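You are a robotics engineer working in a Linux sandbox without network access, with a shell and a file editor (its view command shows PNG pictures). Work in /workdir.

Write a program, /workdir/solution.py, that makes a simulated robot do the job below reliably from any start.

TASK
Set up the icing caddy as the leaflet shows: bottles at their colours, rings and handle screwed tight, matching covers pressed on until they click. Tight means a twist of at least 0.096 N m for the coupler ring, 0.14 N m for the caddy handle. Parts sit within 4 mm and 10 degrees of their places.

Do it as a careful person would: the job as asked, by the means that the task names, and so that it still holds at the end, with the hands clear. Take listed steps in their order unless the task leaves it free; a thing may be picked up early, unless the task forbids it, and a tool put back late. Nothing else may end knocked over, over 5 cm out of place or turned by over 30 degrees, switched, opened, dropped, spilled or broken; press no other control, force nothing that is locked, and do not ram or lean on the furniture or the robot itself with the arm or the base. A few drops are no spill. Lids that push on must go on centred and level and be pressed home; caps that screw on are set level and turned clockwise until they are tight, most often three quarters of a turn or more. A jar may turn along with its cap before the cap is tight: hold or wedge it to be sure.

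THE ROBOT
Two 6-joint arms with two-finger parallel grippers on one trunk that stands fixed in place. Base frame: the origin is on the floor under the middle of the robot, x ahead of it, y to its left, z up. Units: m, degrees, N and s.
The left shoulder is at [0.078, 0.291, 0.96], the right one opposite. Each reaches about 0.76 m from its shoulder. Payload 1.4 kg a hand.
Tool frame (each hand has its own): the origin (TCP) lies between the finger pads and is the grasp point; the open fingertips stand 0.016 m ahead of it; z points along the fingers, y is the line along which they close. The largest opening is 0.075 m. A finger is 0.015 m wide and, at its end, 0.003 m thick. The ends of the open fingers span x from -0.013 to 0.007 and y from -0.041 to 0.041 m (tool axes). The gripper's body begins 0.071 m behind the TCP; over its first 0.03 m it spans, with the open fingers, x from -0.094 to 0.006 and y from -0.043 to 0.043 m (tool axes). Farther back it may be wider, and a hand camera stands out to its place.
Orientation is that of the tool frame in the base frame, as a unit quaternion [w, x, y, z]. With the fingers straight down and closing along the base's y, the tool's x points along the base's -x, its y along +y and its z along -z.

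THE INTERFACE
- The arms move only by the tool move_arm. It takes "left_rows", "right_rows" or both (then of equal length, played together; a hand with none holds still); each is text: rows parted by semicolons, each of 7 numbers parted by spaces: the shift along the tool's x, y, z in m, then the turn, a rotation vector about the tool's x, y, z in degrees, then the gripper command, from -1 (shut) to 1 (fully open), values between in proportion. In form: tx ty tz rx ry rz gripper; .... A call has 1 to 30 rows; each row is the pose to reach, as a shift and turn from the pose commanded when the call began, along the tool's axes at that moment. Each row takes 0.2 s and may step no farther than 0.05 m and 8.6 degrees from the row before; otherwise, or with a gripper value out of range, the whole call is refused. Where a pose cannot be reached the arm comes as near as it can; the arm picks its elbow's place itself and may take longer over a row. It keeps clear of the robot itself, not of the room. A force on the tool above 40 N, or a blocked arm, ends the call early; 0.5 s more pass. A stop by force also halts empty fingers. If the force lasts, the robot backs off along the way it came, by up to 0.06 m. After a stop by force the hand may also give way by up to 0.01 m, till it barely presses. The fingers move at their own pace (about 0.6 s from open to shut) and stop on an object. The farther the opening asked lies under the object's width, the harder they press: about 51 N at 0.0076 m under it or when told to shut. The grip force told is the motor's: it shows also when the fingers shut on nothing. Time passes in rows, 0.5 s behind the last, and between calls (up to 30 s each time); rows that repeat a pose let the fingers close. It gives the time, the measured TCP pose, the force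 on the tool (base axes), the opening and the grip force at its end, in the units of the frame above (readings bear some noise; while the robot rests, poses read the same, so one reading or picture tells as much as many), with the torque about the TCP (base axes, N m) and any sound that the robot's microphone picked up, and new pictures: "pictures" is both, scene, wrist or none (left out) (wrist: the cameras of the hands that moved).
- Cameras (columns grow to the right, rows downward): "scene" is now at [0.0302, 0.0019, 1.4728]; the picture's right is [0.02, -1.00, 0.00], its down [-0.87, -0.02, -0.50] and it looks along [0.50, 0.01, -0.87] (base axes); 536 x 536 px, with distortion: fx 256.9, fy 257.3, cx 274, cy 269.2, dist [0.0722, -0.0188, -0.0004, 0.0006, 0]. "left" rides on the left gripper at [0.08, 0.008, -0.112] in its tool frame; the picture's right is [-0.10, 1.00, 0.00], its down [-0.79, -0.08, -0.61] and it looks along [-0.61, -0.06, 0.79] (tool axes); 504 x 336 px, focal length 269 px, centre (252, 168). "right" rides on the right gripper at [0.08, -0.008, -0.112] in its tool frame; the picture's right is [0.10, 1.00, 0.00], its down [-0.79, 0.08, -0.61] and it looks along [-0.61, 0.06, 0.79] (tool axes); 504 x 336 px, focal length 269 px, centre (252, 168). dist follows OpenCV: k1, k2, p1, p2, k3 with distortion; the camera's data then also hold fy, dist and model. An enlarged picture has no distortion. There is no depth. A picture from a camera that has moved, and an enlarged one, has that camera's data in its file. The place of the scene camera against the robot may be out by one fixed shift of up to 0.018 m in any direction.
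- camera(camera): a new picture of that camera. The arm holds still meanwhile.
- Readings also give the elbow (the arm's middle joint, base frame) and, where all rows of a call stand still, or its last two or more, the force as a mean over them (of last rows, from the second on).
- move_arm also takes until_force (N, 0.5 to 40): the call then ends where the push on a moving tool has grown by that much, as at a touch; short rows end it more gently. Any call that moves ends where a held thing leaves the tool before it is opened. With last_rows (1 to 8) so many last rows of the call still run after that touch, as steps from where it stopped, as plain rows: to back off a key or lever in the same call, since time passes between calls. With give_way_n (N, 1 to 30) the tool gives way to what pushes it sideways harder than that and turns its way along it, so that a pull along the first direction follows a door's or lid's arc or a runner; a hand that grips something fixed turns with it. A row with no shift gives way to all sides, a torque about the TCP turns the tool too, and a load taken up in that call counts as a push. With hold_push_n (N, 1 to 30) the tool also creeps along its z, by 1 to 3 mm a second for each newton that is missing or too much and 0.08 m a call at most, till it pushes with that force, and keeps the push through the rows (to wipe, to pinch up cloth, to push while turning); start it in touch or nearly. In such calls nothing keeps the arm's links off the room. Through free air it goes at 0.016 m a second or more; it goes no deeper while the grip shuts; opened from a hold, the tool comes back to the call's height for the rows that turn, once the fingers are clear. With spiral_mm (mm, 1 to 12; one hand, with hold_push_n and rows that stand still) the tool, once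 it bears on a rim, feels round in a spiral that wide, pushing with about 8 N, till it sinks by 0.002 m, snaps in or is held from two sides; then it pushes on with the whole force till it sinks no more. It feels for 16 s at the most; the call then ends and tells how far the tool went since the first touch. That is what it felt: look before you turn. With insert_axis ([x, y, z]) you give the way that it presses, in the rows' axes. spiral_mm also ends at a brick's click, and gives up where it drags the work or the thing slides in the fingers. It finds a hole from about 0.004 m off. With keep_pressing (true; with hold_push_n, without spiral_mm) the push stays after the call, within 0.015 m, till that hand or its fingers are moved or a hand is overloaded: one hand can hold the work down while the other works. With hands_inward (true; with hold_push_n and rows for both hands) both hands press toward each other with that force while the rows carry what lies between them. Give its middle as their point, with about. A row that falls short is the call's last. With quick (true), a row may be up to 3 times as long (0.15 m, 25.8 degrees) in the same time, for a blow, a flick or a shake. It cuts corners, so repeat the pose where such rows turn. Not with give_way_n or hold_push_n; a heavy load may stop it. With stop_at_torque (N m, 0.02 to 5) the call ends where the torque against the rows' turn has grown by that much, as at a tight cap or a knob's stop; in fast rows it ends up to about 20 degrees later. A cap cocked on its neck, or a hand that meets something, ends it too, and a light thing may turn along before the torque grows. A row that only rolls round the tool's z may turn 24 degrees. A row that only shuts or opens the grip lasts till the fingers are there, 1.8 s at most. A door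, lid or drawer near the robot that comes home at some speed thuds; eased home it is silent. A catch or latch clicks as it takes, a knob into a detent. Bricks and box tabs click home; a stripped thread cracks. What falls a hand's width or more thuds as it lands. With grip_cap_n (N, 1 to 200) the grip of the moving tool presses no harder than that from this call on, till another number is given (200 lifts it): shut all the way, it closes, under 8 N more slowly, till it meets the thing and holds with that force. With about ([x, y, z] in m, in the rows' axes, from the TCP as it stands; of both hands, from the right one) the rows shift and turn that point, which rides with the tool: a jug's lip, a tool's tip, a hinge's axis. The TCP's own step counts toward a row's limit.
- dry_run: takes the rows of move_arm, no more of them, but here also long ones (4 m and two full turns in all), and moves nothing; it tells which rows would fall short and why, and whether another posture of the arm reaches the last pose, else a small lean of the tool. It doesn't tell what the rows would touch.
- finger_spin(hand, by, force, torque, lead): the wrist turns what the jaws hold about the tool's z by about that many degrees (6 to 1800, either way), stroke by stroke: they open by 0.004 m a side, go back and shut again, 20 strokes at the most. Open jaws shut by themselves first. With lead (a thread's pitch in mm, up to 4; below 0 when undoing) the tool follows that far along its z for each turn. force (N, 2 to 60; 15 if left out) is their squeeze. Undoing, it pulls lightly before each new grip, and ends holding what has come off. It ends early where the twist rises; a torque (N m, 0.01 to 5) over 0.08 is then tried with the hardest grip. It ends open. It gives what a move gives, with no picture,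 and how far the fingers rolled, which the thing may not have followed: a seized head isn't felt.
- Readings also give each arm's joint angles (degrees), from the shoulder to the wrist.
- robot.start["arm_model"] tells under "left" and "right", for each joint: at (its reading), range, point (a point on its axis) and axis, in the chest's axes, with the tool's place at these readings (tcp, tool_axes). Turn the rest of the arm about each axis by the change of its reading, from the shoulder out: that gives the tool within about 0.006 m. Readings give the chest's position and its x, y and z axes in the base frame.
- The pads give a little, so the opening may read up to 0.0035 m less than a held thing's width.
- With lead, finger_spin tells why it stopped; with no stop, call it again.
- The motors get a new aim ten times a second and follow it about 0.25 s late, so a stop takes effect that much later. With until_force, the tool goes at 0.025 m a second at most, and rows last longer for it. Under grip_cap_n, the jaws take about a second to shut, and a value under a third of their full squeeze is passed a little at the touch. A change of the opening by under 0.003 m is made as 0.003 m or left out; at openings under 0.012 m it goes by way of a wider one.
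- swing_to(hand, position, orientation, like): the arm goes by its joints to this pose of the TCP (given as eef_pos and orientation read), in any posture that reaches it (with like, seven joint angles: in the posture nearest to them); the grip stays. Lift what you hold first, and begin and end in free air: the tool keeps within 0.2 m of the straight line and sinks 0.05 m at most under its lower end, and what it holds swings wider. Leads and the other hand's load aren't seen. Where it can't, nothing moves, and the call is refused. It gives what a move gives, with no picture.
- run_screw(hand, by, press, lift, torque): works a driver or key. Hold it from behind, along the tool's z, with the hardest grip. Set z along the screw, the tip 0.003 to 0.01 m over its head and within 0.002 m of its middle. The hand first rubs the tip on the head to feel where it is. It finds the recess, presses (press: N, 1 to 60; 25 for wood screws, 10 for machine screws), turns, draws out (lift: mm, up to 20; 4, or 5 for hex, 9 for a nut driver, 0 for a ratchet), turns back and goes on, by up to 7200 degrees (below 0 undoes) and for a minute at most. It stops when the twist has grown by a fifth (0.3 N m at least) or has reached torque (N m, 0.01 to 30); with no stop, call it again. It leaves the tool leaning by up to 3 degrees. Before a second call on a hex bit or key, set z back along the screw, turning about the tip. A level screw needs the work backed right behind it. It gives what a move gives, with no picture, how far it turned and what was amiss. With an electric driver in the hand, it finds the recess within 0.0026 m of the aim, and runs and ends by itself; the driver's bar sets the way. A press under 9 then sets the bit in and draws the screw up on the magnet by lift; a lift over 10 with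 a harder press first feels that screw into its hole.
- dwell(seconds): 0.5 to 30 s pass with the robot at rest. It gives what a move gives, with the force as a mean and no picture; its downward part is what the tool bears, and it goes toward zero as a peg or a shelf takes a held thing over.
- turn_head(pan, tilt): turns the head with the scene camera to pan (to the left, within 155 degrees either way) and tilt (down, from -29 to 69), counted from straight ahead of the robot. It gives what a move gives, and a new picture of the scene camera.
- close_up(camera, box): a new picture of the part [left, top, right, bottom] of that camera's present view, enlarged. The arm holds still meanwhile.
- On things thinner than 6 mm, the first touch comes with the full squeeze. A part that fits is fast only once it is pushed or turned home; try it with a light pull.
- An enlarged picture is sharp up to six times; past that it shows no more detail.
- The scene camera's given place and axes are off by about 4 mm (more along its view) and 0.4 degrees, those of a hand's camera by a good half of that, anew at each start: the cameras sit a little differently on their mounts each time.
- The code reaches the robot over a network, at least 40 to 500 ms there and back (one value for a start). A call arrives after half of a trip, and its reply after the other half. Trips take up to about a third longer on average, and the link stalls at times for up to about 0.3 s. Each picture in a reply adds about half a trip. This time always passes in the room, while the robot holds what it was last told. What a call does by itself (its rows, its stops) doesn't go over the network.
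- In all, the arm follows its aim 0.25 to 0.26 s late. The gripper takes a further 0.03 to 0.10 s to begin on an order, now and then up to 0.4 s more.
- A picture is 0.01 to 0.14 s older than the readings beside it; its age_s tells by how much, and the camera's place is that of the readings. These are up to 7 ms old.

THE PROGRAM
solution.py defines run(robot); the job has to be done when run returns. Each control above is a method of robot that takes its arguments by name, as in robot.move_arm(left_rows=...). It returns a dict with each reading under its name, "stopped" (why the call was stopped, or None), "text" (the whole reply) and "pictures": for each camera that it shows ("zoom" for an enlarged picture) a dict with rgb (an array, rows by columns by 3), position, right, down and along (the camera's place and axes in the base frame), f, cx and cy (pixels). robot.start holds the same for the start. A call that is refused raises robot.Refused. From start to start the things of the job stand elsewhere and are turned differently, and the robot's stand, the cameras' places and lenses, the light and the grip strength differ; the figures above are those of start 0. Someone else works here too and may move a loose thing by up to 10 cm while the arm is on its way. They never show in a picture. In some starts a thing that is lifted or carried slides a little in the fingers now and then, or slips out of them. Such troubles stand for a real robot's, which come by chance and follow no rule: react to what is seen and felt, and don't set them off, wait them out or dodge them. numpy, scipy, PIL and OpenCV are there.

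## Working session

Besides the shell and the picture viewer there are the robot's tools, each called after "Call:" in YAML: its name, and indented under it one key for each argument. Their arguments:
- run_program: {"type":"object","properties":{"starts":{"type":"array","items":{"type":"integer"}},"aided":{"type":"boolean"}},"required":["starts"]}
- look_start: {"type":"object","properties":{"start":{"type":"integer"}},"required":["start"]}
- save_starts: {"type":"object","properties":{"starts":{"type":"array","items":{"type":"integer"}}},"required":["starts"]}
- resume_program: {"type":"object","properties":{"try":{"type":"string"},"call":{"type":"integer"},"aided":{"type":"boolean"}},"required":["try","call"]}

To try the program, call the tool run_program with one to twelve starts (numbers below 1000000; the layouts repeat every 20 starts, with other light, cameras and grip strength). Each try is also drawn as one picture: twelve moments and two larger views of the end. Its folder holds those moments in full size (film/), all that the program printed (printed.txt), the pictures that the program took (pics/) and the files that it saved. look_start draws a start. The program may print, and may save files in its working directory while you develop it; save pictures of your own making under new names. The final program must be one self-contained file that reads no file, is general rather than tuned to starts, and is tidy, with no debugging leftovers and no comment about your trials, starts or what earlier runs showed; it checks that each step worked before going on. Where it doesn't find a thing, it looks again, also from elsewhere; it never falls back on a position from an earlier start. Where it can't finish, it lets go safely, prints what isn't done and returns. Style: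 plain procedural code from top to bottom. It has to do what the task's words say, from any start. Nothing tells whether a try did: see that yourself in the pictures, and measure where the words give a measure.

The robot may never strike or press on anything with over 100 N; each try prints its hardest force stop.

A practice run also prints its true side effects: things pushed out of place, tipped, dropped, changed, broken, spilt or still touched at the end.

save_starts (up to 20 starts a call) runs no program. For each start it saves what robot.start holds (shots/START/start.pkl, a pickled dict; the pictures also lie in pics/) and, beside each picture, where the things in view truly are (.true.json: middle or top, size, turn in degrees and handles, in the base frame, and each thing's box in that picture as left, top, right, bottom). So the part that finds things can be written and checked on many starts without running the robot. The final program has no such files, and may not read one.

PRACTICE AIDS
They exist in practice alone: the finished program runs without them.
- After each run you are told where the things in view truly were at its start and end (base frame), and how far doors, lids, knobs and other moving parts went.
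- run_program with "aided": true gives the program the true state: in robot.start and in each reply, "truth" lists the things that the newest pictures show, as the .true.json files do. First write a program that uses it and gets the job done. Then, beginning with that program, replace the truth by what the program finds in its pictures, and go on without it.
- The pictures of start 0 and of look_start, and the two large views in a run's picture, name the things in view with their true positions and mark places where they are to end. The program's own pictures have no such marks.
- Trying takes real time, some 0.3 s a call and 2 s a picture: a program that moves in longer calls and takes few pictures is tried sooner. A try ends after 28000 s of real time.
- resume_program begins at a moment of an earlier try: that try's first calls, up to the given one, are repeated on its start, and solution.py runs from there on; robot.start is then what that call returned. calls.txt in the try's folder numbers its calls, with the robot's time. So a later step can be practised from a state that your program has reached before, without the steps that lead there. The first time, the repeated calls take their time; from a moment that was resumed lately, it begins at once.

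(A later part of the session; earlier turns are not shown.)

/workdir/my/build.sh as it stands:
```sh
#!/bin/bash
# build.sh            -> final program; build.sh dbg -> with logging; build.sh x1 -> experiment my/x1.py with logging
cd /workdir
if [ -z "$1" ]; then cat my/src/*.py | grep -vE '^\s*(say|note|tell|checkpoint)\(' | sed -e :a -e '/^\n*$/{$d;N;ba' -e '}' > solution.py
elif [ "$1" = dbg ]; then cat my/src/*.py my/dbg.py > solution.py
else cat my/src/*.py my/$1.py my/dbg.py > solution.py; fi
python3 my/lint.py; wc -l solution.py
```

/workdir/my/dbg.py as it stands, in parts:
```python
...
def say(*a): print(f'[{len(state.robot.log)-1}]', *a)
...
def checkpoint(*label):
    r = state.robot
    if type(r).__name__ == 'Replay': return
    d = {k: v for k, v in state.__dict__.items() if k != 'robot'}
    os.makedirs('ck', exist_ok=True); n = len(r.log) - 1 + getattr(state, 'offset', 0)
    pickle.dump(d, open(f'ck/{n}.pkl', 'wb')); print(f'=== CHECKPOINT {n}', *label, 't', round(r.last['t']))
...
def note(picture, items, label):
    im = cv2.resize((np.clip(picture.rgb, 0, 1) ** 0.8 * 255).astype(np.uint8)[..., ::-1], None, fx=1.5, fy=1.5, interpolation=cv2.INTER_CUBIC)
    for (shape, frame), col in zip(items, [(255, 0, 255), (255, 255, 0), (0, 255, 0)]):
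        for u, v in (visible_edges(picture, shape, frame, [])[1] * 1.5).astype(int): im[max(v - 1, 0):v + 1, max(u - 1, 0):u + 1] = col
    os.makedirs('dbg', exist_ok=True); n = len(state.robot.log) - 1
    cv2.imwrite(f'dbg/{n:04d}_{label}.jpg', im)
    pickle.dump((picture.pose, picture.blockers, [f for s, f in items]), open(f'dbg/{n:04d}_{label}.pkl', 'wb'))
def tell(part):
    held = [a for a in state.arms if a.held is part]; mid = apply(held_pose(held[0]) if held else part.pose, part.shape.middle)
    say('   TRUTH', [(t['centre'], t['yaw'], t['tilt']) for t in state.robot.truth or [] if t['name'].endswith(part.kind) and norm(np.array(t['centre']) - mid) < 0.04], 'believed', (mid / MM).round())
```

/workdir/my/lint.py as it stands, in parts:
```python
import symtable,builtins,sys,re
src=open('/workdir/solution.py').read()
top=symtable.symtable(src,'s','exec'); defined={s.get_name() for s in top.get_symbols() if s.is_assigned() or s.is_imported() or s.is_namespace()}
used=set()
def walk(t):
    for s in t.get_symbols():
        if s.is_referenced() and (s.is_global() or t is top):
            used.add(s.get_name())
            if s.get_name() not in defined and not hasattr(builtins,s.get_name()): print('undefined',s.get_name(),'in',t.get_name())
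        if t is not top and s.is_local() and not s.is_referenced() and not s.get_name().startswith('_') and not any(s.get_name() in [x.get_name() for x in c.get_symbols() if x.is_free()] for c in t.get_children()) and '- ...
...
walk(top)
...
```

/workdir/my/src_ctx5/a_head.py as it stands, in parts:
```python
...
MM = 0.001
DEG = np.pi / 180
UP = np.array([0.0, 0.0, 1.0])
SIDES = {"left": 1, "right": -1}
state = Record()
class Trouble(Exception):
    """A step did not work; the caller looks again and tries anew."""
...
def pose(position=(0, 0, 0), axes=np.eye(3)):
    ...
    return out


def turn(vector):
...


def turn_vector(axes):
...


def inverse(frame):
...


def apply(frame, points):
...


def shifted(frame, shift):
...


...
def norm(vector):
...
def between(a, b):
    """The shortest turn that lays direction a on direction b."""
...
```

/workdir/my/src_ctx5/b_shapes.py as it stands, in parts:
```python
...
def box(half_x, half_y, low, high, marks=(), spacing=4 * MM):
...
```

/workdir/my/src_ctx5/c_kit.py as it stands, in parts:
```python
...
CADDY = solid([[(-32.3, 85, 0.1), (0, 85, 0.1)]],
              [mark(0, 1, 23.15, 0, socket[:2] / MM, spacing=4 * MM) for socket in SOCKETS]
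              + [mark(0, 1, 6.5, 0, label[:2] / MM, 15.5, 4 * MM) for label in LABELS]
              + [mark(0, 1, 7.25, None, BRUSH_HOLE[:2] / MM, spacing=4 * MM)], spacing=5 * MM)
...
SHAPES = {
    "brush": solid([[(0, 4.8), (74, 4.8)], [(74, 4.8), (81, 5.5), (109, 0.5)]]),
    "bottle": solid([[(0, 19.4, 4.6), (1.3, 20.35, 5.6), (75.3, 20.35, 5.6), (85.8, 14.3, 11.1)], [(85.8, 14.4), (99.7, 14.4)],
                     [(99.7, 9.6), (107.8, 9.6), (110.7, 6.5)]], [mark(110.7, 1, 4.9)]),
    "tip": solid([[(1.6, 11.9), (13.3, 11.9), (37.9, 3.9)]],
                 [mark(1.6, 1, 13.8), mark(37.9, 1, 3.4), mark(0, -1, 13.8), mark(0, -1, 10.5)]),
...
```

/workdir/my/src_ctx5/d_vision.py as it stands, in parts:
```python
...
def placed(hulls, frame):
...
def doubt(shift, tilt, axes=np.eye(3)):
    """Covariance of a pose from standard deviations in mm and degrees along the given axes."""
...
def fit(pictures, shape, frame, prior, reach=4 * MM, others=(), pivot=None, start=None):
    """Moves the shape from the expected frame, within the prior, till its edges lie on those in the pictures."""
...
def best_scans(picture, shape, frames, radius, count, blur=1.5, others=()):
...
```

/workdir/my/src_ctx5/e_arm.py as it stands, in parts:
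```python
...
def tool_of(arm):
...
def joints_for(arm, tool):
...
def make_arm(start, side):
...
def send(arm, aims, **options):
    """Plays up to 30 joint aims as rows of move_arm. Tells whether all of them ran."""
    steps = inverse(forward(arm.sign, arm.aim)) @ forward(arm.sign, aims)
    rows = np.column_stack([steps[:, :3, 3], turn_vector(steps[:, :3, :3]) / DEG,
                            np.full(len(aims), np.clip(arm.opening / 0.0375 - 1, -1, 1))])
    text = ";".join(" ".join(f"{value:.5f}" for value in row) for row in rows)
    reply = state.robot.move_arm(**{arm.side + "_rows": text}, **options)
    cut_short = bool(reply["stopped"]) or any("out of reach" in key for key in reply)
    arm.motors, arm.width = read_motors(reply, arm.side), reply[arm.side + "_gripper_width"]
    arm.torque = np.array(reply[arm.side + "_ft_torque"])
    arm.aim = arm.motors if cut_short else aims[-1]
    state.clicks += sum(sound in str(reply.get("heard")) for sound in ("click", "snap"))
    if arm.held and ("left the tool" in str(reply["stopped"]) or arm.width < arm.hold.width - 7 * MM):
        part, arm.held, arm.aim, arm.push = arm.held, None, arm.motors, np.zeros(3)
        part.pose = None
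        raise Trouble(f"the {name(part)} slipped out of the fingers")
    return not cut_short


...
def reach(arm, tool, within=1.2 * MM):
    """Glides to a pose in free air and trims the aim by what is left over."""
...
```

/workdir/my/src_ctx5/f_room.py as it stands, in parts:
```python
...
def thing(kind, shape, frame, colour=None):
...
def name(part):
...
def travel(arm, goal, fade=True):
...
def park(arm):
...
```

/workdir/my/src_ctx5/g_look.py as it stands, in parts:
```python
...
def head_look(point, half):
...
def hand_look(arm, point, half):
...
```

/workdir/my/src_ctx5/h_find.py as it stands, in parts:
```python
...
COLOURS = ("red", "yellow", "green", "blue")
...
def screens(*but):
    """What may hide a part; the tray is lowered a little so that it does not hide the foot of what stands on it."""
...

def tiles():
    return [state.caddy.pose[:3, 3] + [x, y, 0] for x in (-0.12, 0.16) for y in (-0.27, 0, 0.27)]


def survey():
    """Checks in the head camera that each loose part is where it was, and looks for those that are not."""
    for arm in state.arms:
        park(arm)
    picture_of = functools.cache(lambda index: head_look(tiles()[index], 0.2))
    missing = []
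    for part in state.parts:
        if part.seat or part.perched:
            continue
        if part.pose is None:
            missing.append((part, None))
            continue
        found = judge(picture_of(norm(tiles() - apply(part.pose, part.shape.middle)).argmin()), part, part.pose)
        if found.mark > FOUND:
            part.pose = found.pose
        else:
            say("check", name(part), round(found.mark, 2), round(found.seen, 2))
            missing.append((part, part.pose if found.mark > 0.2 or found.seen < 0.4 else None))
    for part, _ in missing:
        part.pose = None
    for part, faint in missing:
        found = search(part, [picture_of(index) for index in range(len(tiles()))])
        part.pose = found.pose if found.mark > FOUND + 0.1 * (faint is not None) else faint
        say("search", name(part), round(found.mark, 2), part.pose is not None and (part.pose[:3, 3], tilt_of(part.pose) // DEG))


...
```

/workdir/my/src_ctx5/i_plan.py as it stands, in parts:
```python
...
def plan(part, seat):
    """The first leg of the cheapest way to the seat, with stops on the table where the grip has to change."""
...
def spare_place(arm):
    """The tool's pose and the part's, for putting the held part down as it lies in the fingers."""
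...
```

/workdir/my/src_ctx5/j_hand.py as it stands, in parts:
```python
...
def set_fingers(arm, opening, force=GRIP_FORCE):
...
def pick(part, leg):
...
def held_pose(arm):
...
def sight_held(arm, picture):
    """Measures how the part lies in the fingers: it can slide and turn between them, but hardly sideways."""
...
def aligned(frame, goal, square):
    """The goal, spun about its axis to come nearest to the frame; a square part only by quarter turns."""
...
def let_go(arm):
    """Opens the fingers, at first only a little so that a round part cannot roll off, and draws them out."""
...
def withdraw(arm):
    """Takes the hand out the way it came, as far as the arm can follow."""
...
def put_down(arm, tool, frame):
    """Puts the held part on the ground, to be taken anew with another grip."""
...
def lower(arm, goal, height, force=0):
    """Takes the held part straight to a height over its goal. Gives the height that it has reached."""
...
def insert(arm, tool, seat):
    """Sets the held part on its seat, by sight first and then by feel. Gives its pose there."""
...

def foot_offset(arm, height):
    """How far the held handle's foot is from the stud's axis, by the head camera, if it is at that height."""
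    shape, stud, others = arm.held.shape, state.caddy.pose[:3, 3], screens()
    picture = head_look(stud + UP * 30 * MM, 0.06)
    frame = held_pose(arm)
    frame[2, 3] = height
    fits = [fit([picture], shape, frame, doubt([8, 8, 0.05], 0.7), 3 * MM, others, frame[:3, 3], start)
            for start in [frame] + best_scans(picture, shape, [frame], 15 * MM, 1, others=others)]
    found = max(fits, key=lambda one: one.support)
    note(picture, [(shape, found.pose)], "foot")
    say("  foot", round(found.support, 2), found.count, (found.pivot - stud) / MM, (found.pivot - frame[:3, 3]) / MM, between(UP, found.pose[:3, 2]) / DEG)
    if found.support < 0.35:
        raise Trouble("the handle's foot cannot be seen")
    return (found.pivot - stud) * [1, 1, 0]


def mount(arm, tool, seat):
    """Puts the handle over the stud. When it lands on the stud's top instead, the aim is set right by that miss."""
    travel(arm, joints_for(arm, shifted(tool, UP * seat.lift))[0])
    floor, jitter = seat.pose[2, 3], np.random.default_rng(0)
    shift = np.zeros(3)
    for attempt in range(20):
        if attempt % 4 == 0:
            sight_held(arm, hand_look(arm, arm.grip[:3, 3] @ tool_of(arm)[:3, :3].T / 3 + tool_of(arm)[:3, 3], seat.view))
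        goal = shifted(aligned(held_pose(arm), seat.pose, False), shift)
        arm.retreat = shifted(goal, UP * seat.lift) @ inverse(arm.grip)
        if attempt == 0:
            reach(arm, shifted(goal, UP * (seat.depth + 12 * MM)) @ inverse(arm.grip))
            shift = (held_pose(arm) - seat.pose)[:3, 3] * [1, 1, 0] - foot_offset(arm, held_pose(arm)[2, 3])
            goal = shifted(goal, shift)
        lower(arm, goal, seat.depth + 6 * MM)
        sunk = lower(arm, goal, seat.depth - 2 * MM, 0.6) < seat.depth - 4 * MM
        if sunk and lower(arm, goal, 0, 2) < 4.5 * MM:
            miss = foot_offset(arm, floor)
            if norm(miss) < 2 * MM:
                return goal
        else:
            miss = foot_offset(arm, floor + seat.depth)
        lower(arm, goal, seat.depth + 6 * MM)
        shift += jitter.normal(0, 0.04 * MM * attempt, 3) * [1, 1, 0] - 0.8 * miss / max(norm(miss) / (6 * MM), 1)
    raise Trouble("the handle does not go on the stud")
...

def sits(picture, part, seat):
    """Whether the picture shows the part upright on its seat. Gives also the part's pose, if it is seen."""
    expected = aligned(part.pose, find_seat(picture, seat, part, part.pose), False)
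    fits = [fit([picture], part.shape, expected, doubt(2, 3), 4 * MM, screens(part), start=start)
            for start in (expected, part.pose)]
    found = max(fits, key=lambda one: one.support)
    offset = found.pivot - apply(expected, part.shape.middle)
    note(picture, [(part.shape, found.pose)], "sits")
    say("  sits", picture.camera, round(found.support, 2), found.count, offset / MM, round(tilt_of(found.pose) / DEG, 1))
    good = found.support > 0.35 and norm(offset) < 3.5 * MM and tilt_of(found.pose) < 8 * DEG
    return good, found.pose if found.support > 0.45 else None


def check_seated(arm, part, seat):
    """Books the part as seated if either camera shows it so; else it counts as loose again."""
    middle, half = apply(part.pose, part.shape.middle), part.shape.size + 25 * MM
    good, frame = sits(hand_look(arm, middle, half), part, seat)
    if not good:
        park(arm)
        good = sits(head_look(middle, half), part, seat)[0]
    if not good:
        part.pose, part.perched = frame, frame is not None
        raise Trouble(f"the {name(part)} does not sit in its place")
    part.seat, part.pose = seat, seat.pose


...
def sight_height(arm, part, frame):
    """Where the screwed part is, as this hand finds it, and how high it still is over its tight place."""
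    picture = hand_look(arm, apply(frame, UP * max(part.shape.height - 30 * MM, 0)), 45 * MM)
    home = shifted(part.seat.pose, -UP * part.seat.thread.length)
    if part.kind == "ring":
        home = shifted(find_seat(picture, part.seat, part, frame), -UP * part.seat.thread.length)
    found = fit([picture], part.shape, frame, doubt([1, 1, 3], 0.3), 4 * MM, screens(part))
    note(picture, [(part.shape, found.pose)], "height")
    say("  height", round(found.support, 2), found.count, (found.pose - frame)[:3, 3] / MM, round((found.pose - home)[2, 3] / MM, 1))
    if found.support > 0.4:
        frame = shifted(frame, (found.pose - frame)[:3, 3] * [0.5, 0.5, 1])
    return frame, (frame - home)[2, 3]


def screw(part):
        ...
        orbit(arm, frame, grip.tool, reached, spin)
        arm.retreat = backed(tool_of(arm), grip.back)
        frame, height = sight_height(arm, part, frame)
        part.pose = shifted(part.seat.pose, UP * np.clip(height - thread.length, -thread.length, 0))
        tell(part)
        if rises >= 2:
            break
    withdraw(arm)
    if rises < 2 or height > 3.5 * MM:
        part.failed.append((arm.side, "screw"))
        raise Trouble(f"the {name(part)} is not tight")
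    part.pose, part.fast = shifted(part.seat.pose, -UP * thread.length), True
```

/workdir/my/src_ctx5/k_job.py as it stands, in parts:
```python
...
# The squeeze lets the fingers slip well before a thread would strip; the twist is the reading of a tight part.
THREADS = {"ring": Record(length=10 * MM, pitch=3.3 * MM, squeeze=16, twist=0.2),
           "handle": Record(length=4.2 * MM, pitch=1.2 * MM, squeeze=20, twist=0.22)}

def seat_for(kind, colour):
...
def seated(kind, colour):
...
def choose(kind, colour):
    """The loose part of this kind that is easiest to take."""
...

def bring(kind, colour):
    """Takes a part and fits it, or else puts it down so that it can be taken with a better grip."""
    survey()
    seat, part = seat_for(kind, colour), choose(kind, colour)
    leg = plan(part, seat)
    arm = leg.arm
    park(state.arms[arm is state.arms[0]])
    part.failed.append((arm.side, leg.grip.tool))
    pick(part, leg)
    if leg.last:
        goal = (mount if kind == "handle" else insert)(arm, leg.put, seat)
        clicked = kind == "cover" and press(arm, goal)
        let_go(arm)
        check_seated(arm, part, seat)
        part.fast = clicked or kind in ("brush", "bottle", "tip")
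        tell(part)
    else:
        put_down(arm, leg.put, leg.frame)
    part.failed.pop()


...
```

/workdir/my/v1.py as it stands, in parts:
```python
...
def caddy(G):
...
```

```bash
cd /workdir && python3 - <<'EOF'
import re
def sub(f,a,b):
    p='my/src/'+f; s=open(p).read(); assert s.count(a)==1,(f,a,s.count(a)); open(p,'w').write(s.replace(a,b))
sub('h_find.py','''def tiles():
''','''def track_caddy(picture, screen=()):
    """Follows the caddy, with all that sits in it, if it has been pushed."""
    before, others = state.caddy.pose, screens(state.caddy) + list(screen)
    prior = doubt([5, 5, 0.01], [0.01, 0.01, 3])
    found = fit([picture], CADDY, before, prior, 5 * MM, others)
    if found.support < 0.45:
        frames = best_scans(picture, CADDY, [before @ pose(axes=turn(UP * yaw * DEG)) for yaw in range(-30, 31, 3)], 0.11, 3)
        found = max([found] + [fit([picture], CADDY, frame, prior) for frame in frames], key=lambda one: one.support)
    say("  caddy", round(found.support, 2), found.count, (found.pose - before)[:3, 3] / MM, round(turn_vector(found.pose[:3, :3] @ before[:3, :3].T)[2] / DEG, 2))
    if found.support > 0.45:
        state.caddy.pose, change = found.pose, found.pose @ inverse(before)
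        for part in state.parts:
            if part.seat:
                part.pose, part.seat.pose = change @ part.pose, change @ part.seat.pose


def tiles():
''')
sub('h_find.py','''        park(arm)
    picture_of =''','''        park(arm)
    track_caddy(head_look(state.caddy.pose[:3, 3], 0.15))
    picture_of =''')
s=open('my/src/j_hand.py').read()
a=s.index('def foot_offset'); b=s.index('def sits(')
s=s[:a]+'''def foot_offset(arm, height):
    """How far the held handle's foot is from the stud's axis, by the head camera, if it is at that height."""
    shape, frame = arm.held.shape, held_pose(arm)
    picture = head_look(state.caddy.pose[:3, 3] + UP * 30 * MM, 0.06)
    track_caddy(picture, placed(shape.hulls, frame))
    stud, others, frame[2, 3] = state.caddy.pose[:3, 3], screens(), height
    fits = [fit([picture], shape, frame, doubt([8, 8, 0.05], 0.7), 3 * MM, others, frame[:3, 3], start)
            for start in [frame] + best_scans(picture, shape, [frame], 15 * MM, 1, others=others)]
    found = max(fits, key=lambda one: one.support)
    note(picture, [(shape, found.pose)], "foot")
    say("  foot", round(found.support, 2), found.count, (found.pivot - stud) / MM, (found.pivot - frame[:3, 3]) / MM, between(UP, found.pose[:3, 2]) / DEG)
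    if found.support < 0.35:
        raise Trouble("the handle's foot cannot be seen")
    return (found.pivot - stud) * [1, 1, 0]


def mount(arm, tool, seat):
    """Puts the handle over the stud. When it lands on the stud's top instead, the aim is set right by that miss."""
    travel(arm, joints_for(arm, shifted(tool, UP * seat.lift))[0])
    floor, jitter = seat.pose[2, 3], np.random.default_rng(0)
    for attempt in range(21):
        if attempt % 7 == 0:
            sight_held(arm, hand_look(arm, apply(tool_of(arm), arm.grip[:3, 3] / 3), seat.view))
            goal = aligned(held_pose(arm), seat.pose, False)
            arm.retreat = shifted(goal, UP * seat.lift) @ inverse(arm.grip)
            reach(arm, shifted(goal, UP * (seat.depth + 12 * MM)) @ inverse(arm.grip))
            foot = held_pose(arm)[:3, 3]
            goal = shifted(goal, (foot - goal[:3, 3]) * [1, 1, 0] - foot_offset(arm, foot[2]))
        lower(arm, goal, seat.depth + 6 * MM)
        sunk = lower(arm, goal, seat.depth - 2 * MM, 0.6) < seat.depth - 3 * MM
        if sunk:
            lower(arm, goal, 0, 2)
        miss = foot_offset(arm, floor if sunk else floor + seat.depth)
        if sunk and norm(miss) < 3 * MM:
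            return goal
        caught = lower(arm, goal, seat.depth + 6 * MM) < seat.depth - 3 * MM
        if caught:
            lower(arm, goal, 0, 1)
            return goal
        scatter = jitter.normal(0, 0.1 * MM * (attempt % 7), 3) * [1, 1, 0]
        goal = shifted(goal, scatter - 0.65 * miss / max(norm(miss) / (6 * MM), 1))
    raise Trouble("the handle does not go on the stud")


def press(arm, goal):
    """Presses the held cover harder and harder, till it clicks."""
    for force in range(8, 33, 4):
        if not state.clicks:
            lower(arm, goal, 0, force)
    lower(arm, goal, 0, 1)
    if not state.clicks:
        raise Trouble(f"the {name(arm.held)} does not click")


'''+s[b:]
open('my/src/j_hand.py','w').write(s)
sub('j_hand.py','''        frame = shifted(frame, (found.pose - frame)[:3, 3] * [0.5, 0.5, 1])''','''        frame = shifted(frame, UP * (found.pose - frame)[2, 3])''')
sub('j_hand.py','''height > 3.5 * MM:''','''height > thread.slack:''')
sub('j_hand.py','''    part.seat, part.pose = seat, seat.pose
''','''    book(part, seat)
''')
sub('j_hand.py','''def check_seated(''','''def book(part, seat):
    part.seat, part.pose, part.perched, part.fast = seat, seat.pose, False, not seat.thread


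def check_seated(''')
sub('k_job.py','''THREADS = {"ring": Record(length=10 * MM, pitch=3.3 * MM, squeeze=16, twist=0.2),
           "handle": Record(length=4.2 * MM, pitch=1.2 * MM, squeeze=20, twist=0.22)}''','''THREADS = {"ring": Record(length=10 * MM, pitch=3.3 * MM, slack=3 * MM, squeeze=17, twist=0.19),
           "handle": Record(length=4.2 * MM, pitch=1 * MM, slack=4.5 * MM, squeeze=35, twist=0.2)}''')
s=open('my/src/k_job.py').read()
a=s.index('def bring(')
s=s[:a]+'''def landed(part, seat):
    """Looks whether a part that left the fingers has fallen on its seat."""
    part.pose = seat.pose
    good, frame = sits(head_look(apply(seat.pose, part.shape.middle), part.shape.size), part, seat)
    part.pose, part.perched = frame, frame is not None
    if frame is not None and good and (part.kind != "cover" or state.clicks):
        book(part, seat)
    return part.seat is not None


def bring(kind, colour):
    """Takes a part and fits it, or else puts it down so that it can be taken with a better grip."""
    survey()
    seat, slipped, state.slipped = seat_for(kind, colour), state.slipped, None
    if slipped and slipped.pose is None and landed(slipped, seat):
        return
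    part = choose(kind, colour)
    leg = plan(part, seat)
    arm = leg.arm
    park(state.arms[arm is state.arms[0]])
    part.failed.append((arm.side, leg.grip.tool))
    pick(part, leg)
    state.clicks = 0
    if leg.last:
        if kind == "handle":
            seat = seat_for(kind, colour) if mount(arm, leg.put, seat) is not None else seat
        else:
            goal = insert(arm, leg.put, seat)
        if kind == "cover":
            press(arm, goal)
        let_go(arm)
        check_seated(arm, part, seat)
        tell(part)
    else:
        put_down(arm, leg.put, leg.frame)
    part.failed.pop()


def recover():
    """Leaves both hands empty and clear of the work."""
    for arm in state.arms:
        arm.push = np.zeros(3)
        if not arm.held and arm.opening < arm.width:
            set_fingers(arm, min(arm.width + 14 * MM, 75 * MM))
        if arm.retreat is not None:
            withdraw(arm)
        if arm.held:
            put_down(arm, *spare_place(arm))


def attempt(action, *arguments):
    """Runs an action from a clear start. Tells whether it went through."""
    try:
        recover()
        action(*arguments)
        return True
    except (Trouble, state.robot.Refused) as trouble:
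        print(f"Setback: {trouble}.")
        return False


def insist(action, *arguments):
    return any(attempt(action, *arguments) for _ in range(4))


def do_step(kind, colour):
    """Works at one place till its part is there and fast. Tells whether it is."""
    for _ in range(12):
        part = seated(kind, colour)
        checkpoint(kind, colour)
        attempt(screw, part) if part else attempt(bring, kind, colour)
        part = seated(kind, colour)
        if part and part.fast:
            return True
    return False


def park_both():
    for arm in state.arms:
        park(arm)


def prepare(robot):
    """Finds the things and learns the arms' errors. Tells whether that worked."""
    state.robot, state.clicks, state.slipped, state.table = robot, 0, None, 0.76
    state.parts, state.misses, state.white = [], [], {}
    state.arms = [make_arm(robot.start, side) for side in SIDES]
    state.fixtures = [thing("stand", box(215, 500, -300, 0, spacing=0.1), pose((-0.035, 0, 0.91)))]
    if not (insist(park_both) and insist(find_caddy) and insist(find_fixtures)):
        return False
    state.parts = [thing(kind, SHAPES[kind], None, colour) for kind in ("bottle", "cover") for colour in COLOURS]
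    state.parts += [thing(kind, SHAPES[kind], None) for kind in ["handle", "brush"] + ["tip"] * 4 + ["ring"] * 4]
    return insist(survey) and all(insist(calibrate, arm) for arm in state.arms)


def steps():
    """The leaflet's steps. Far sockets come first, and of those the one across from where such parts lie."""
    out = [("brush", None)]
    for kind in ("bottle", "tip", "ring", "cover"):
        side = np.sign(sum((part.pose - state.caddy.pose)[1, 3] for part in state.parts
                           if part.kind == kind and part.pose is not None))
        out += [(kind, colour) for colour in sorted(COLOURS, key=lambda one: state.sockets[one] @ [-2, side, 0])]
    return out + [("handle", None)]


def work():
    todo = [step for step in steps() if not (seated(*step) and seated(*step).fast)]
    while todo and do_step(*todo[0]):
        todo.pop(0)
    insist(park_both)
    print("Not done: " + ", ".join(f"{kind} at {colour}" if colour else kind for kind, colour in todo) if todo else "Done.")


def run(robot):
    if prepare(robot):
        work()
    else:
        print("Not done: nothing is set up, as the caddy could not be found or measured.")
'''
s=s.replace('''        if kind == "handle":
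            seat = seat_for(kind, colour) if mount(arm, leg.put, seat) is not None else seat
        else:
            goal = insert(arm, leg.put, seat)
        if kind == "cover":
            press(arm, goal)
        let_go(arm)
        check_seated(arm, part, seat)''','''        goal = (mount if kind == "handle" else insert)(arm, leg.put, seat)
        if kind == "cover":
            press(arm, goal)
        let_go(arm)
        check_seated(arm, part, seat_for(kind, colour))''')
open('my/src/k_job.py','w').write(s)
sub('e_arm.py','''        part.pose = None
''','''        part.pose, state.slipped = None, part
''')
EOF
my/build.sh dbg; python3 my/list.py | head -70
```

```text
undefined experiment in run
1781 solution.py
START 0 16
  blueB(0.335,0.194,0.809|y139) blueC(0.687,-0.223,0.769|y177 T89) ring(0.485,-0.330,0.774|y-90) ring(0.485,-0.270,0.774|y-90) ring(0.485,-0.150,0.774|y-90) ring(0.494,-0.200,0.774|y175) greenB(0.530,0.130,0.821|y-90) greenC(0.555,-0.330,0.786|y-90) tip(0.320,-0.324,0.773|y49) tip(0.321,-0.237,0.773|y104) tip(0.400,-0.177,0.785|y156) tip(0.638,-0.114,0.773|y88) redB(0.289,0.105,0.774|y-170 T90) redC(0.602,-0.302,0.781|y0 T89) yellowB(0.530,0.210,0.821|y-90) yellowC(0.586,-0.160,0.781|y103 T89)
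START 1 16
  blueB(0.425,0.260,0.821|y-90) ring(0.485,-0.280,0.774|y-90) ring(0.485,-0.220,0.774|y-90) ring(0.485,-0.100,0.774|y-90) ring(0.501,-0.160,0.774|y54) greenB(0.530,0.180,0.821|y-90) greenC(0.555,-0.280,0.786|y-90) tip(0.360,-0.208,0.773|y-161) tip(0.360,-0.034,0.773|y-61) tip(0.437,-0.245,0.785|y68) tip(0.662,-0.021,0.764|y-93 T108) redB(0.425,0.180,0.821|y-90) redC(0.555,-0.220,0.786|y-90) tip brush(0.530,0.330,0.820|y-90) yellowB(0.685,0.203,0.802|y-10 T53) yellowC(0.619,-0.127,0.781|y0 T88)
START 2 16
  blueB(0.425,0.310,0.821|y-90) blueC(0.642,-0.142,0.769|y97 T90) ring(0.485,-0.230,0.774|y-90) ring(0.485,-0.170,0.774|y-90) ring(0.485,-0.110,0.774|y-90) ring(0.485,-0.050,0.774|y-90) greenB(0.530,0.230,0.821|y-90) greenC(0.657,-0.176,0.769|y75 T89) tip(0.320,-0.129,0.773|y-87) tip(0.343,0.246,0.764|y103 T108) tip(0.365,-0.159,0.773|y-152) tip(0.414,-0.091,0.785|y-90) redB(0.425,0.230,0.821|y-90) redC(0.555,-0.170,0.786|y-90) yellowB(0.530,0.310,0.821|y-90) yellowC(0.596,-0.048,0.781|y127 T89)
START 3 16
  blueB(0.425,0.210,0.821|y-90) blueC(0.600,-0.191,0.781|y-78 T89) ring(0.460,-0.268,0.774|y-17) ring(0.485,-0.330,0.774|y-90) ring(0.485,-0.150,0.774|y-90) ring(0.501,-0.207,0.774|y-24) greenB(0.670,0.073,0.796|y77 T63) greenC(0.555,-0.330,0.786|y-90) tip(0.324,-0.196,0.773|y178) tip(0.343,-0.263,0.773|y157) tip(0.392,-0.282,0.785|y8) tip(0.415,-0.150,0.785|y-90) redB(0.425,0.130,0.821|y-90) redC(0.575,-0.272,0.781|y92 T89) yellowB(0.731,0.248,0.774|y153 T90) yellowC(0.663,-0.096,0.770|y-53 T90)
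START 4 16
  blueB(0.425,0.210,0.821|y-90) blueC(0.577,-0.180,0.781|y132 T89) ring(0.485,-0.330,0.774|y-90) ring(0.485,-0.270,0.774|y-90) ring(0.485,-0.210,0.774|y-90) ring(0.485,-0.150,0.774|y-90) greenB(0.642,0.124,0.809|y95) greenC(0.555,-0.330,0.786|y-90) tip(0.327,-0.208,0.773|y-45) tip(0.336,-0.264,0.773|y-152) tip(0.385,-0.157,0.785|y-63) tip(0.429,-0.269,0.785|y157) redB(0.425,0.130,0.821|y-90) redC(0.590,-0.276,0.781|y112 T89) yellowB(0.530,0.210,0.821|y-90) yellowC(0.643,-0.133,0.769|y-155 T89)
START 5 16
  blueB(0.354,0.141,0.809|y86) ring(0.469,-0.264,0.774|y-25) ring(0.485,-0.380,0.774|y-90) ring(0.485,-0.320,0.774|y-90) ring(0.485,-0.200,0.774|y-90) greenB(0.530,0.080,0.821|y-90) greenC(0.555,-0.380,0.786|y-90) tip(0.341,-0.266,0.773|y103) tip(0.352,-0.187,0.773|y-44) tip(0.359,-0.351,0.773|y25) tip(0.567,-0.266,0.785|y-90) redB(0.425,0.080,0.821|y-90) redC(0.603,-0.351,0.781|y-67 T89) tip brush(0.530,0.230,0.820|y-90) yellowB(0.530,0.160,0.821|y-90) yellowC(0.599,-0.120,0.781|y5 T89)
START 6 16
  blueB(0.288,0.215,0.774|y-180 T90) blueC(0.544,-0.290,0.781|y-61 T89) ring(0.485,-0.380,0.774|y-90) ring(0.485,-0.320,0.774|y-90) ring(0.485,-0.260,0.774|y-90) ring(0.485,-0.200,0.774|y-90) greenB(0.530,0.080,0.821|y-90) greenC(0.577,-0.346,0.781|y-41 T89) tip(0.331,-0.246,0.773|y-59) tip(0.340,0.053,0.764|y100 T108) tip(0.357,-0.292,0.773|y100) tip(0.394,-0.360,0.785|y-89) redB(0.425,0.080,0.821|y-90) redC(0.643,-0.326,0.769|y-175 T89) yellowB(0.530,0.160,0.821|y-90) yellowC(0.587,-0.196,0.781|y55 T89)
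START 7 16
  blueB(0.345,0.218,0.809|y-175) ring(0.440,-0.219,0.774|y159) ring(0.485,-0.280,0.774|y-90) ring(0.485,-0.160,0.774|y-90) ring(0.485,-0.100,0.774|y-90) greenB(0.530,0.180,0.821|y-90) greenC(0.555,-0.280,0.786|y-90) tip(0.322,-0.203,0.773|y-29) tip(0.415,-0.280,0.785|y-90) tip(0.437,-0.131,0.785|y-6) tip(0.685,-0.211,0.764|y-67 T108) redB(0.353,0.148,0.809|y-90) redC(0.555,-0.220,0.786|y-90) tip brush(0.530,0.330,0.820|y-90) yellowB(0.530,0.260,0.821|y-90) yellowC(0.607,-0.125,0.781|y0 T89)
START 8 16
  blueB(0.425,0.210,0.821|y-90) ring(0.485,-0.330,0.774|y-90) ring(0.485,-0.270,0.774|y-90) ring(0.485,-0.210,0.774|y-90) ring(0.485,-0.150,0.774|y-90) greenB(0.693,0.113,0.798|y174 T60) greenC(0.649,-0.304,0.769|y-1 T89) tip(0.315,-0.265,0.773|y-27) tip(0.355,-0.081,0.773|y69) tip(0.414,-0.264,0.785|y105) tip(0.415,-0.330,0.785|y-90) redB(0.425,0.130,0.821|y-90) redC(0.604,-0.251,0.781|y0 T89) tip brush(0.530,0.280,0.820|y-90) yellowB(0.530,0.210,0.821|y-90) yellowC(0.555,-0.150,0.786|y-90)
START 9 16
  blueB(0.355,0.184,0.809|y-8) blueC(0.567,-0.220,0.781|y108 T89) ring(0.485,-0.330,0.774|y-90) ring(0.485,-0.270,0.774|y-90) ring(0.485,-0.210,0.774|y-90) ring(0.485,-0.150,0.774|y-90) greenB(0.530,0.130,0.821|y-90) greenC(0.562,-0.306,0.781|y-94 T89) tip(0.359,-0.251,0.773|y-129) tip(0.386,-0.190,0.785|y120) tip(0.387,-0.146,0.785|y1) tip(0.590,-0.139,0.785|y5) redB(0.354,0.109,0.809|y-94) redC(0.680,-0.223,0.769|y-146 T89) yellowB(0.530,0.210,0.821|y-90) yellowC(0.644,-0.142,0.769|y18 T90)
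START 10 16
  blueB(0.277,0.235,0.774|y-105 T90) blueC(0.681,-0.177,0.769|y180 T90) ring(0.485,-0.330,0.774|y-90) ring(0.485,-0.270,0.774|y-90) ring(0.485,-0.210,0.774|y-90) ring(0.485,-0.150,0.774|y-90) greenB(0.530,0.130,0.821|y-90) greenC(0.555,-0.330,0.786|y-90) tip(0.316,-0.341,0.773|y-12) tip(0.395,-0.141,0.785|y124) tip(0.401,-0.217,0.785|y135) tip(0.611,-0.287,0.785|y-29) redB(0.297,0.113,0.774|y88 T90) redC(0.543,-0.256,0.781|y-92 T89) yellowB(0.530,0.210,0.821|y-90) yellowC(0.619,-0.078,0.781|y0 T88)
START 11 16
  blueB(0.283,0.181,0.774|y177 T90) blueC(0.587,-0.265,0.781|y-10 T89) ring(0.485,-0.380,0.774|y-90) ring(0.485,-0.320,0.774|y-90) ring(0.485,-0.260,0.774|y-90) ring(0.485,-0.200,0.774|y-90) greenB(0.530,0.080,0.821|y-90) greenC(0.555,-0.380,0.786|y-90) tip(0.334,-0.284,0.764|y-112 T108) tip(0.346,-0.326,0.773|y-179) tip(0.359,-0.194,0.773|y134) tip(0.538,-0.313,0.785|y123) redB(0.352,0.090,0.809|y56) redC(0.652,-0.345,0.769|y103 T89) yellowB(0.530,0.160,0.821|y-90) yellowC(0.601,-0.116,0.781|y40 T89)
START 12 16
  blueB(0.425,0.210,0.821|y-90) blueC(0.555,-0.210,0.786|y-90) ring(0.485,-0.330,0.774|y-90) ring(0.485,-0.270,0.774|y-90) ring(0.485,-0.210,0.774|y-90) ring(0.485,-0.150,0.774|y-90) greenB(0.530,0.130,0.821|y-90) greenC(0.555,-0.330,0.786|y-90) tip(0.319,-0.307,0.773|y-29) tip(0.323,-0.245,0.773|y-104) tip(0.415,-0.150,0.785|y-90) tip(0.611,-0.231,0.785|y83) redB(0.425,0.130,0.821|y-90) redC(0.534,-0.272,0.781|y100 T89) yellowB(0.677,0.173,0.782|y-162 T82) yellowC(0.711,-0.218,0.770|y-19 T90)
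START 13 16
  blueB(0.330,0.209,0.809|y104) ring(0.485,-0.330,0.774|y-90) ring(0.485,-0.270,0.774|y-90) ring(0.485,-0.210,0.774|y-90) ring(0.485,-0.150,0.774|y-90) greenB(0.530,0.130,0.821|y-90) greenC(0.604,-0.292,0.781|y73 T89) tip(0.333,-0.180,0.764|y81 T108) tip(0.340,-0.243,0.773|y-142) tip(0.427,-0.204,0.785|y9) tip(0.605,-0.218,0.785|y-83) redB(0.425,0.130,0.821|y-90) redC(0.555,-0.270,0.786|y-90) tip brush(0.530,0.280,0.820|y-90) yellowB(0.530,0.210,0.821|y-90) yellowC(0.593,-0.121,0.781|y-168 T89)
START 14 16
  blueB(0.283,0.140,0.780|y90 T90) ring(0.485,-0.380,0.774|y-90) ring(0.485,-0.320,0.774|y-90) ring(0.485,-0.260,0.774|y-90) ring(0.485,-0.200,0.774|y-90) greenB(0.530,0.080,0.821|y-90) greenC(0.555,-0.380,0.786|y-90) tip(0.319,-0.308,0.773|y161) tip(0.398,-0.227,0.785|y-160) tip(0.570,-0.324,0.785|y-103) tip(0.618,-0.256,0.785|y-168) redB(0.293,0.047,0.774|y104 T90) redC(0.696,-0.260,0.769|y45 T89) tip brush(0.530,0.230,0.820|y-90) yellowB(0.530,0.160,0.821|y-90) yellowC(0.604,-0.145,0.781|y-55 T89)
START 15 16
  blueB(0.425,0.210,0.821|y-90) ring(0.485,-0.330,0.774|y-90) ring(0.485,-0.270,0.774|y-90) ring(0.485,-0.210,0.774|y-90) ring(0.485,-0.150,0.774|y-90) greenB(0.530,0.130,0.821|y-90) greenC(0.558,-0.292,0.781|y166 T89) tip(0.355,-0.067,0.773|y-166) tip(0.382,-0.228,0.785|y-43) tip(0.607,-0.196,0.785|y121) tip(0.653,-0.065,0.773|y-50) redB(0.425,0.130,0.821|y-90) redC(0.780,-0.277,0.770|y167 T90) tip brush(0.530,0.280,0.820|y-90) yellowB(0.530,0.210,0.821|y-90) yellowC(0.555,-0.150,0.786|y-90)
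START 16 16
  blueB(0.271,0.199,0.774|y-10 T90) blueC(0.555,-0.210,0.786|y-90) ring(0.470,-0.272,0.774|y76) ring(0.485,-0.330,0.774|y-90) ring(0.485,-0.210,0.774|y-90) ring(0.485,-0.150,0.774|y-90) greenB(0.530,0.130,0.821|y-90) greenC(0.608,-0.308,0.781|y0 T89) tip(0.320,-0.305,0.773|y101) tip(0.415,-0.330,0.785|y-90) tip(0.425,-0.176,0.785|y11) tip(0.611,-0.158,0.785|y-54) redB(0.292,0.124,0.774|y87 T90) redC(0.541,-0.258,0.781|y86 T89) yellowB(0.530,0.210,0.821|y-90) yellowC(0.594,-0.103,0.781|y-139 T89)
START 17 16
  blueB(0.425,0.310,0.821|y-90) blueC(0.543,-0.094,0.781|y119 T89) ring(0.485,-0.230,0.774|y-90) ring(0.485,-0.170,0.774|y-90) ring(0.485,-0.110,0.774|y-90) ring(0.485,-0.050,0.774|y-90) greenB(0.600,0.159,0.821|y0) greenC(0.555,-0.230,0.786|y-90) tip(0.333,-0.149,0.773|y98) tip(0.350,0.148,0.773|y-29) tip(0.556,-0.040,0.785|y-4) tip(0.618,-0.209,0.785|y-21) redB(0.425,0.230,0.821|y-90) redC(0.544,-0.178,0.781|y-84 T89) yellowB(0.645,0.293,0.809|y102) yellowC(0.699,-0.037,0.769|y-177 T90)
START 18 16
  blueB(0.310,0.098,0.809|y-159) ring(0.456,-0.313,0.774|y-48) ring(0.485,-0.430,0.774|y-90) ring(0.485,-0.370,0.774|y-90) ring(0.485,-0.250,0.774|y-90) greenB(0.530,0.030,0.821|y-90) greenC(0.555,-0.430,0.786|y-90) tip(0.329,-0.293,0.773|y177) tip(0.415,-0.250,0.785|y-90) tip(0.641,-0.309,0.773|y30) tip(0.660,-0.236,0.764|y71 T108) redB(0.425,0.030,0.821|y-90) redC(0.552,-0.353,0.781|y-84 T89) tip brush(0.530,0.180,0.820|y-90) yellowB(0.530,0.110,0.821|y-90) yellowC(0.597,-0.181,0.781|y171 T89)
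START 19 16
  blueB(0.425,0.210,0.821|y-90) blueC(0.555,-0.210,0.786|y-90) ring(0.485,-0.330,0.774|y-90) ring(0.485,-0.270,0.774|y-90) ring(0.485,-0.150,0.774|y-90) ring(0.505,-0.220,0.774|y93) greenB(0.648,0.122,0.809|y80) greenC(0.555,-0.330,0.786|y-90) tip(0.340,-0.154,0.764|y102 T108) tip(0.342,-0.266,0.773|y-134) tip(0.415,-0.270,0.785|y-90) tip(0.645,-0.077,0.773|y92) redB(0.425,0.130,0.821|y-90) redC(0.647,-0.247,0.769|y118 T89) yellowB(0.530,0.210,0.821|y-90) yellowC(0.654,-0.188,0.769|y-109 T89)
```

```bash
cd /workdir && cat >> my/dbg.py <<'EOF'
_attempt = attempt
def attempt(action, *arguments):
    try: return _attempt(action, *arguments)
    except Exception:
        print('EXCEPTION', traceback.format_exc()[-1200:]); state.crashes = getattr(state, 'crashes', 0) + 1
        if state.crashes > 3: raise
        return False
EOF
my/build.sh dbg; cat >> solution.py <<'EOF'
_steps = steps
def steps(): return _steps()[:2]
EOF
```

```text
undefined experiment in run
1788 solution.py
```

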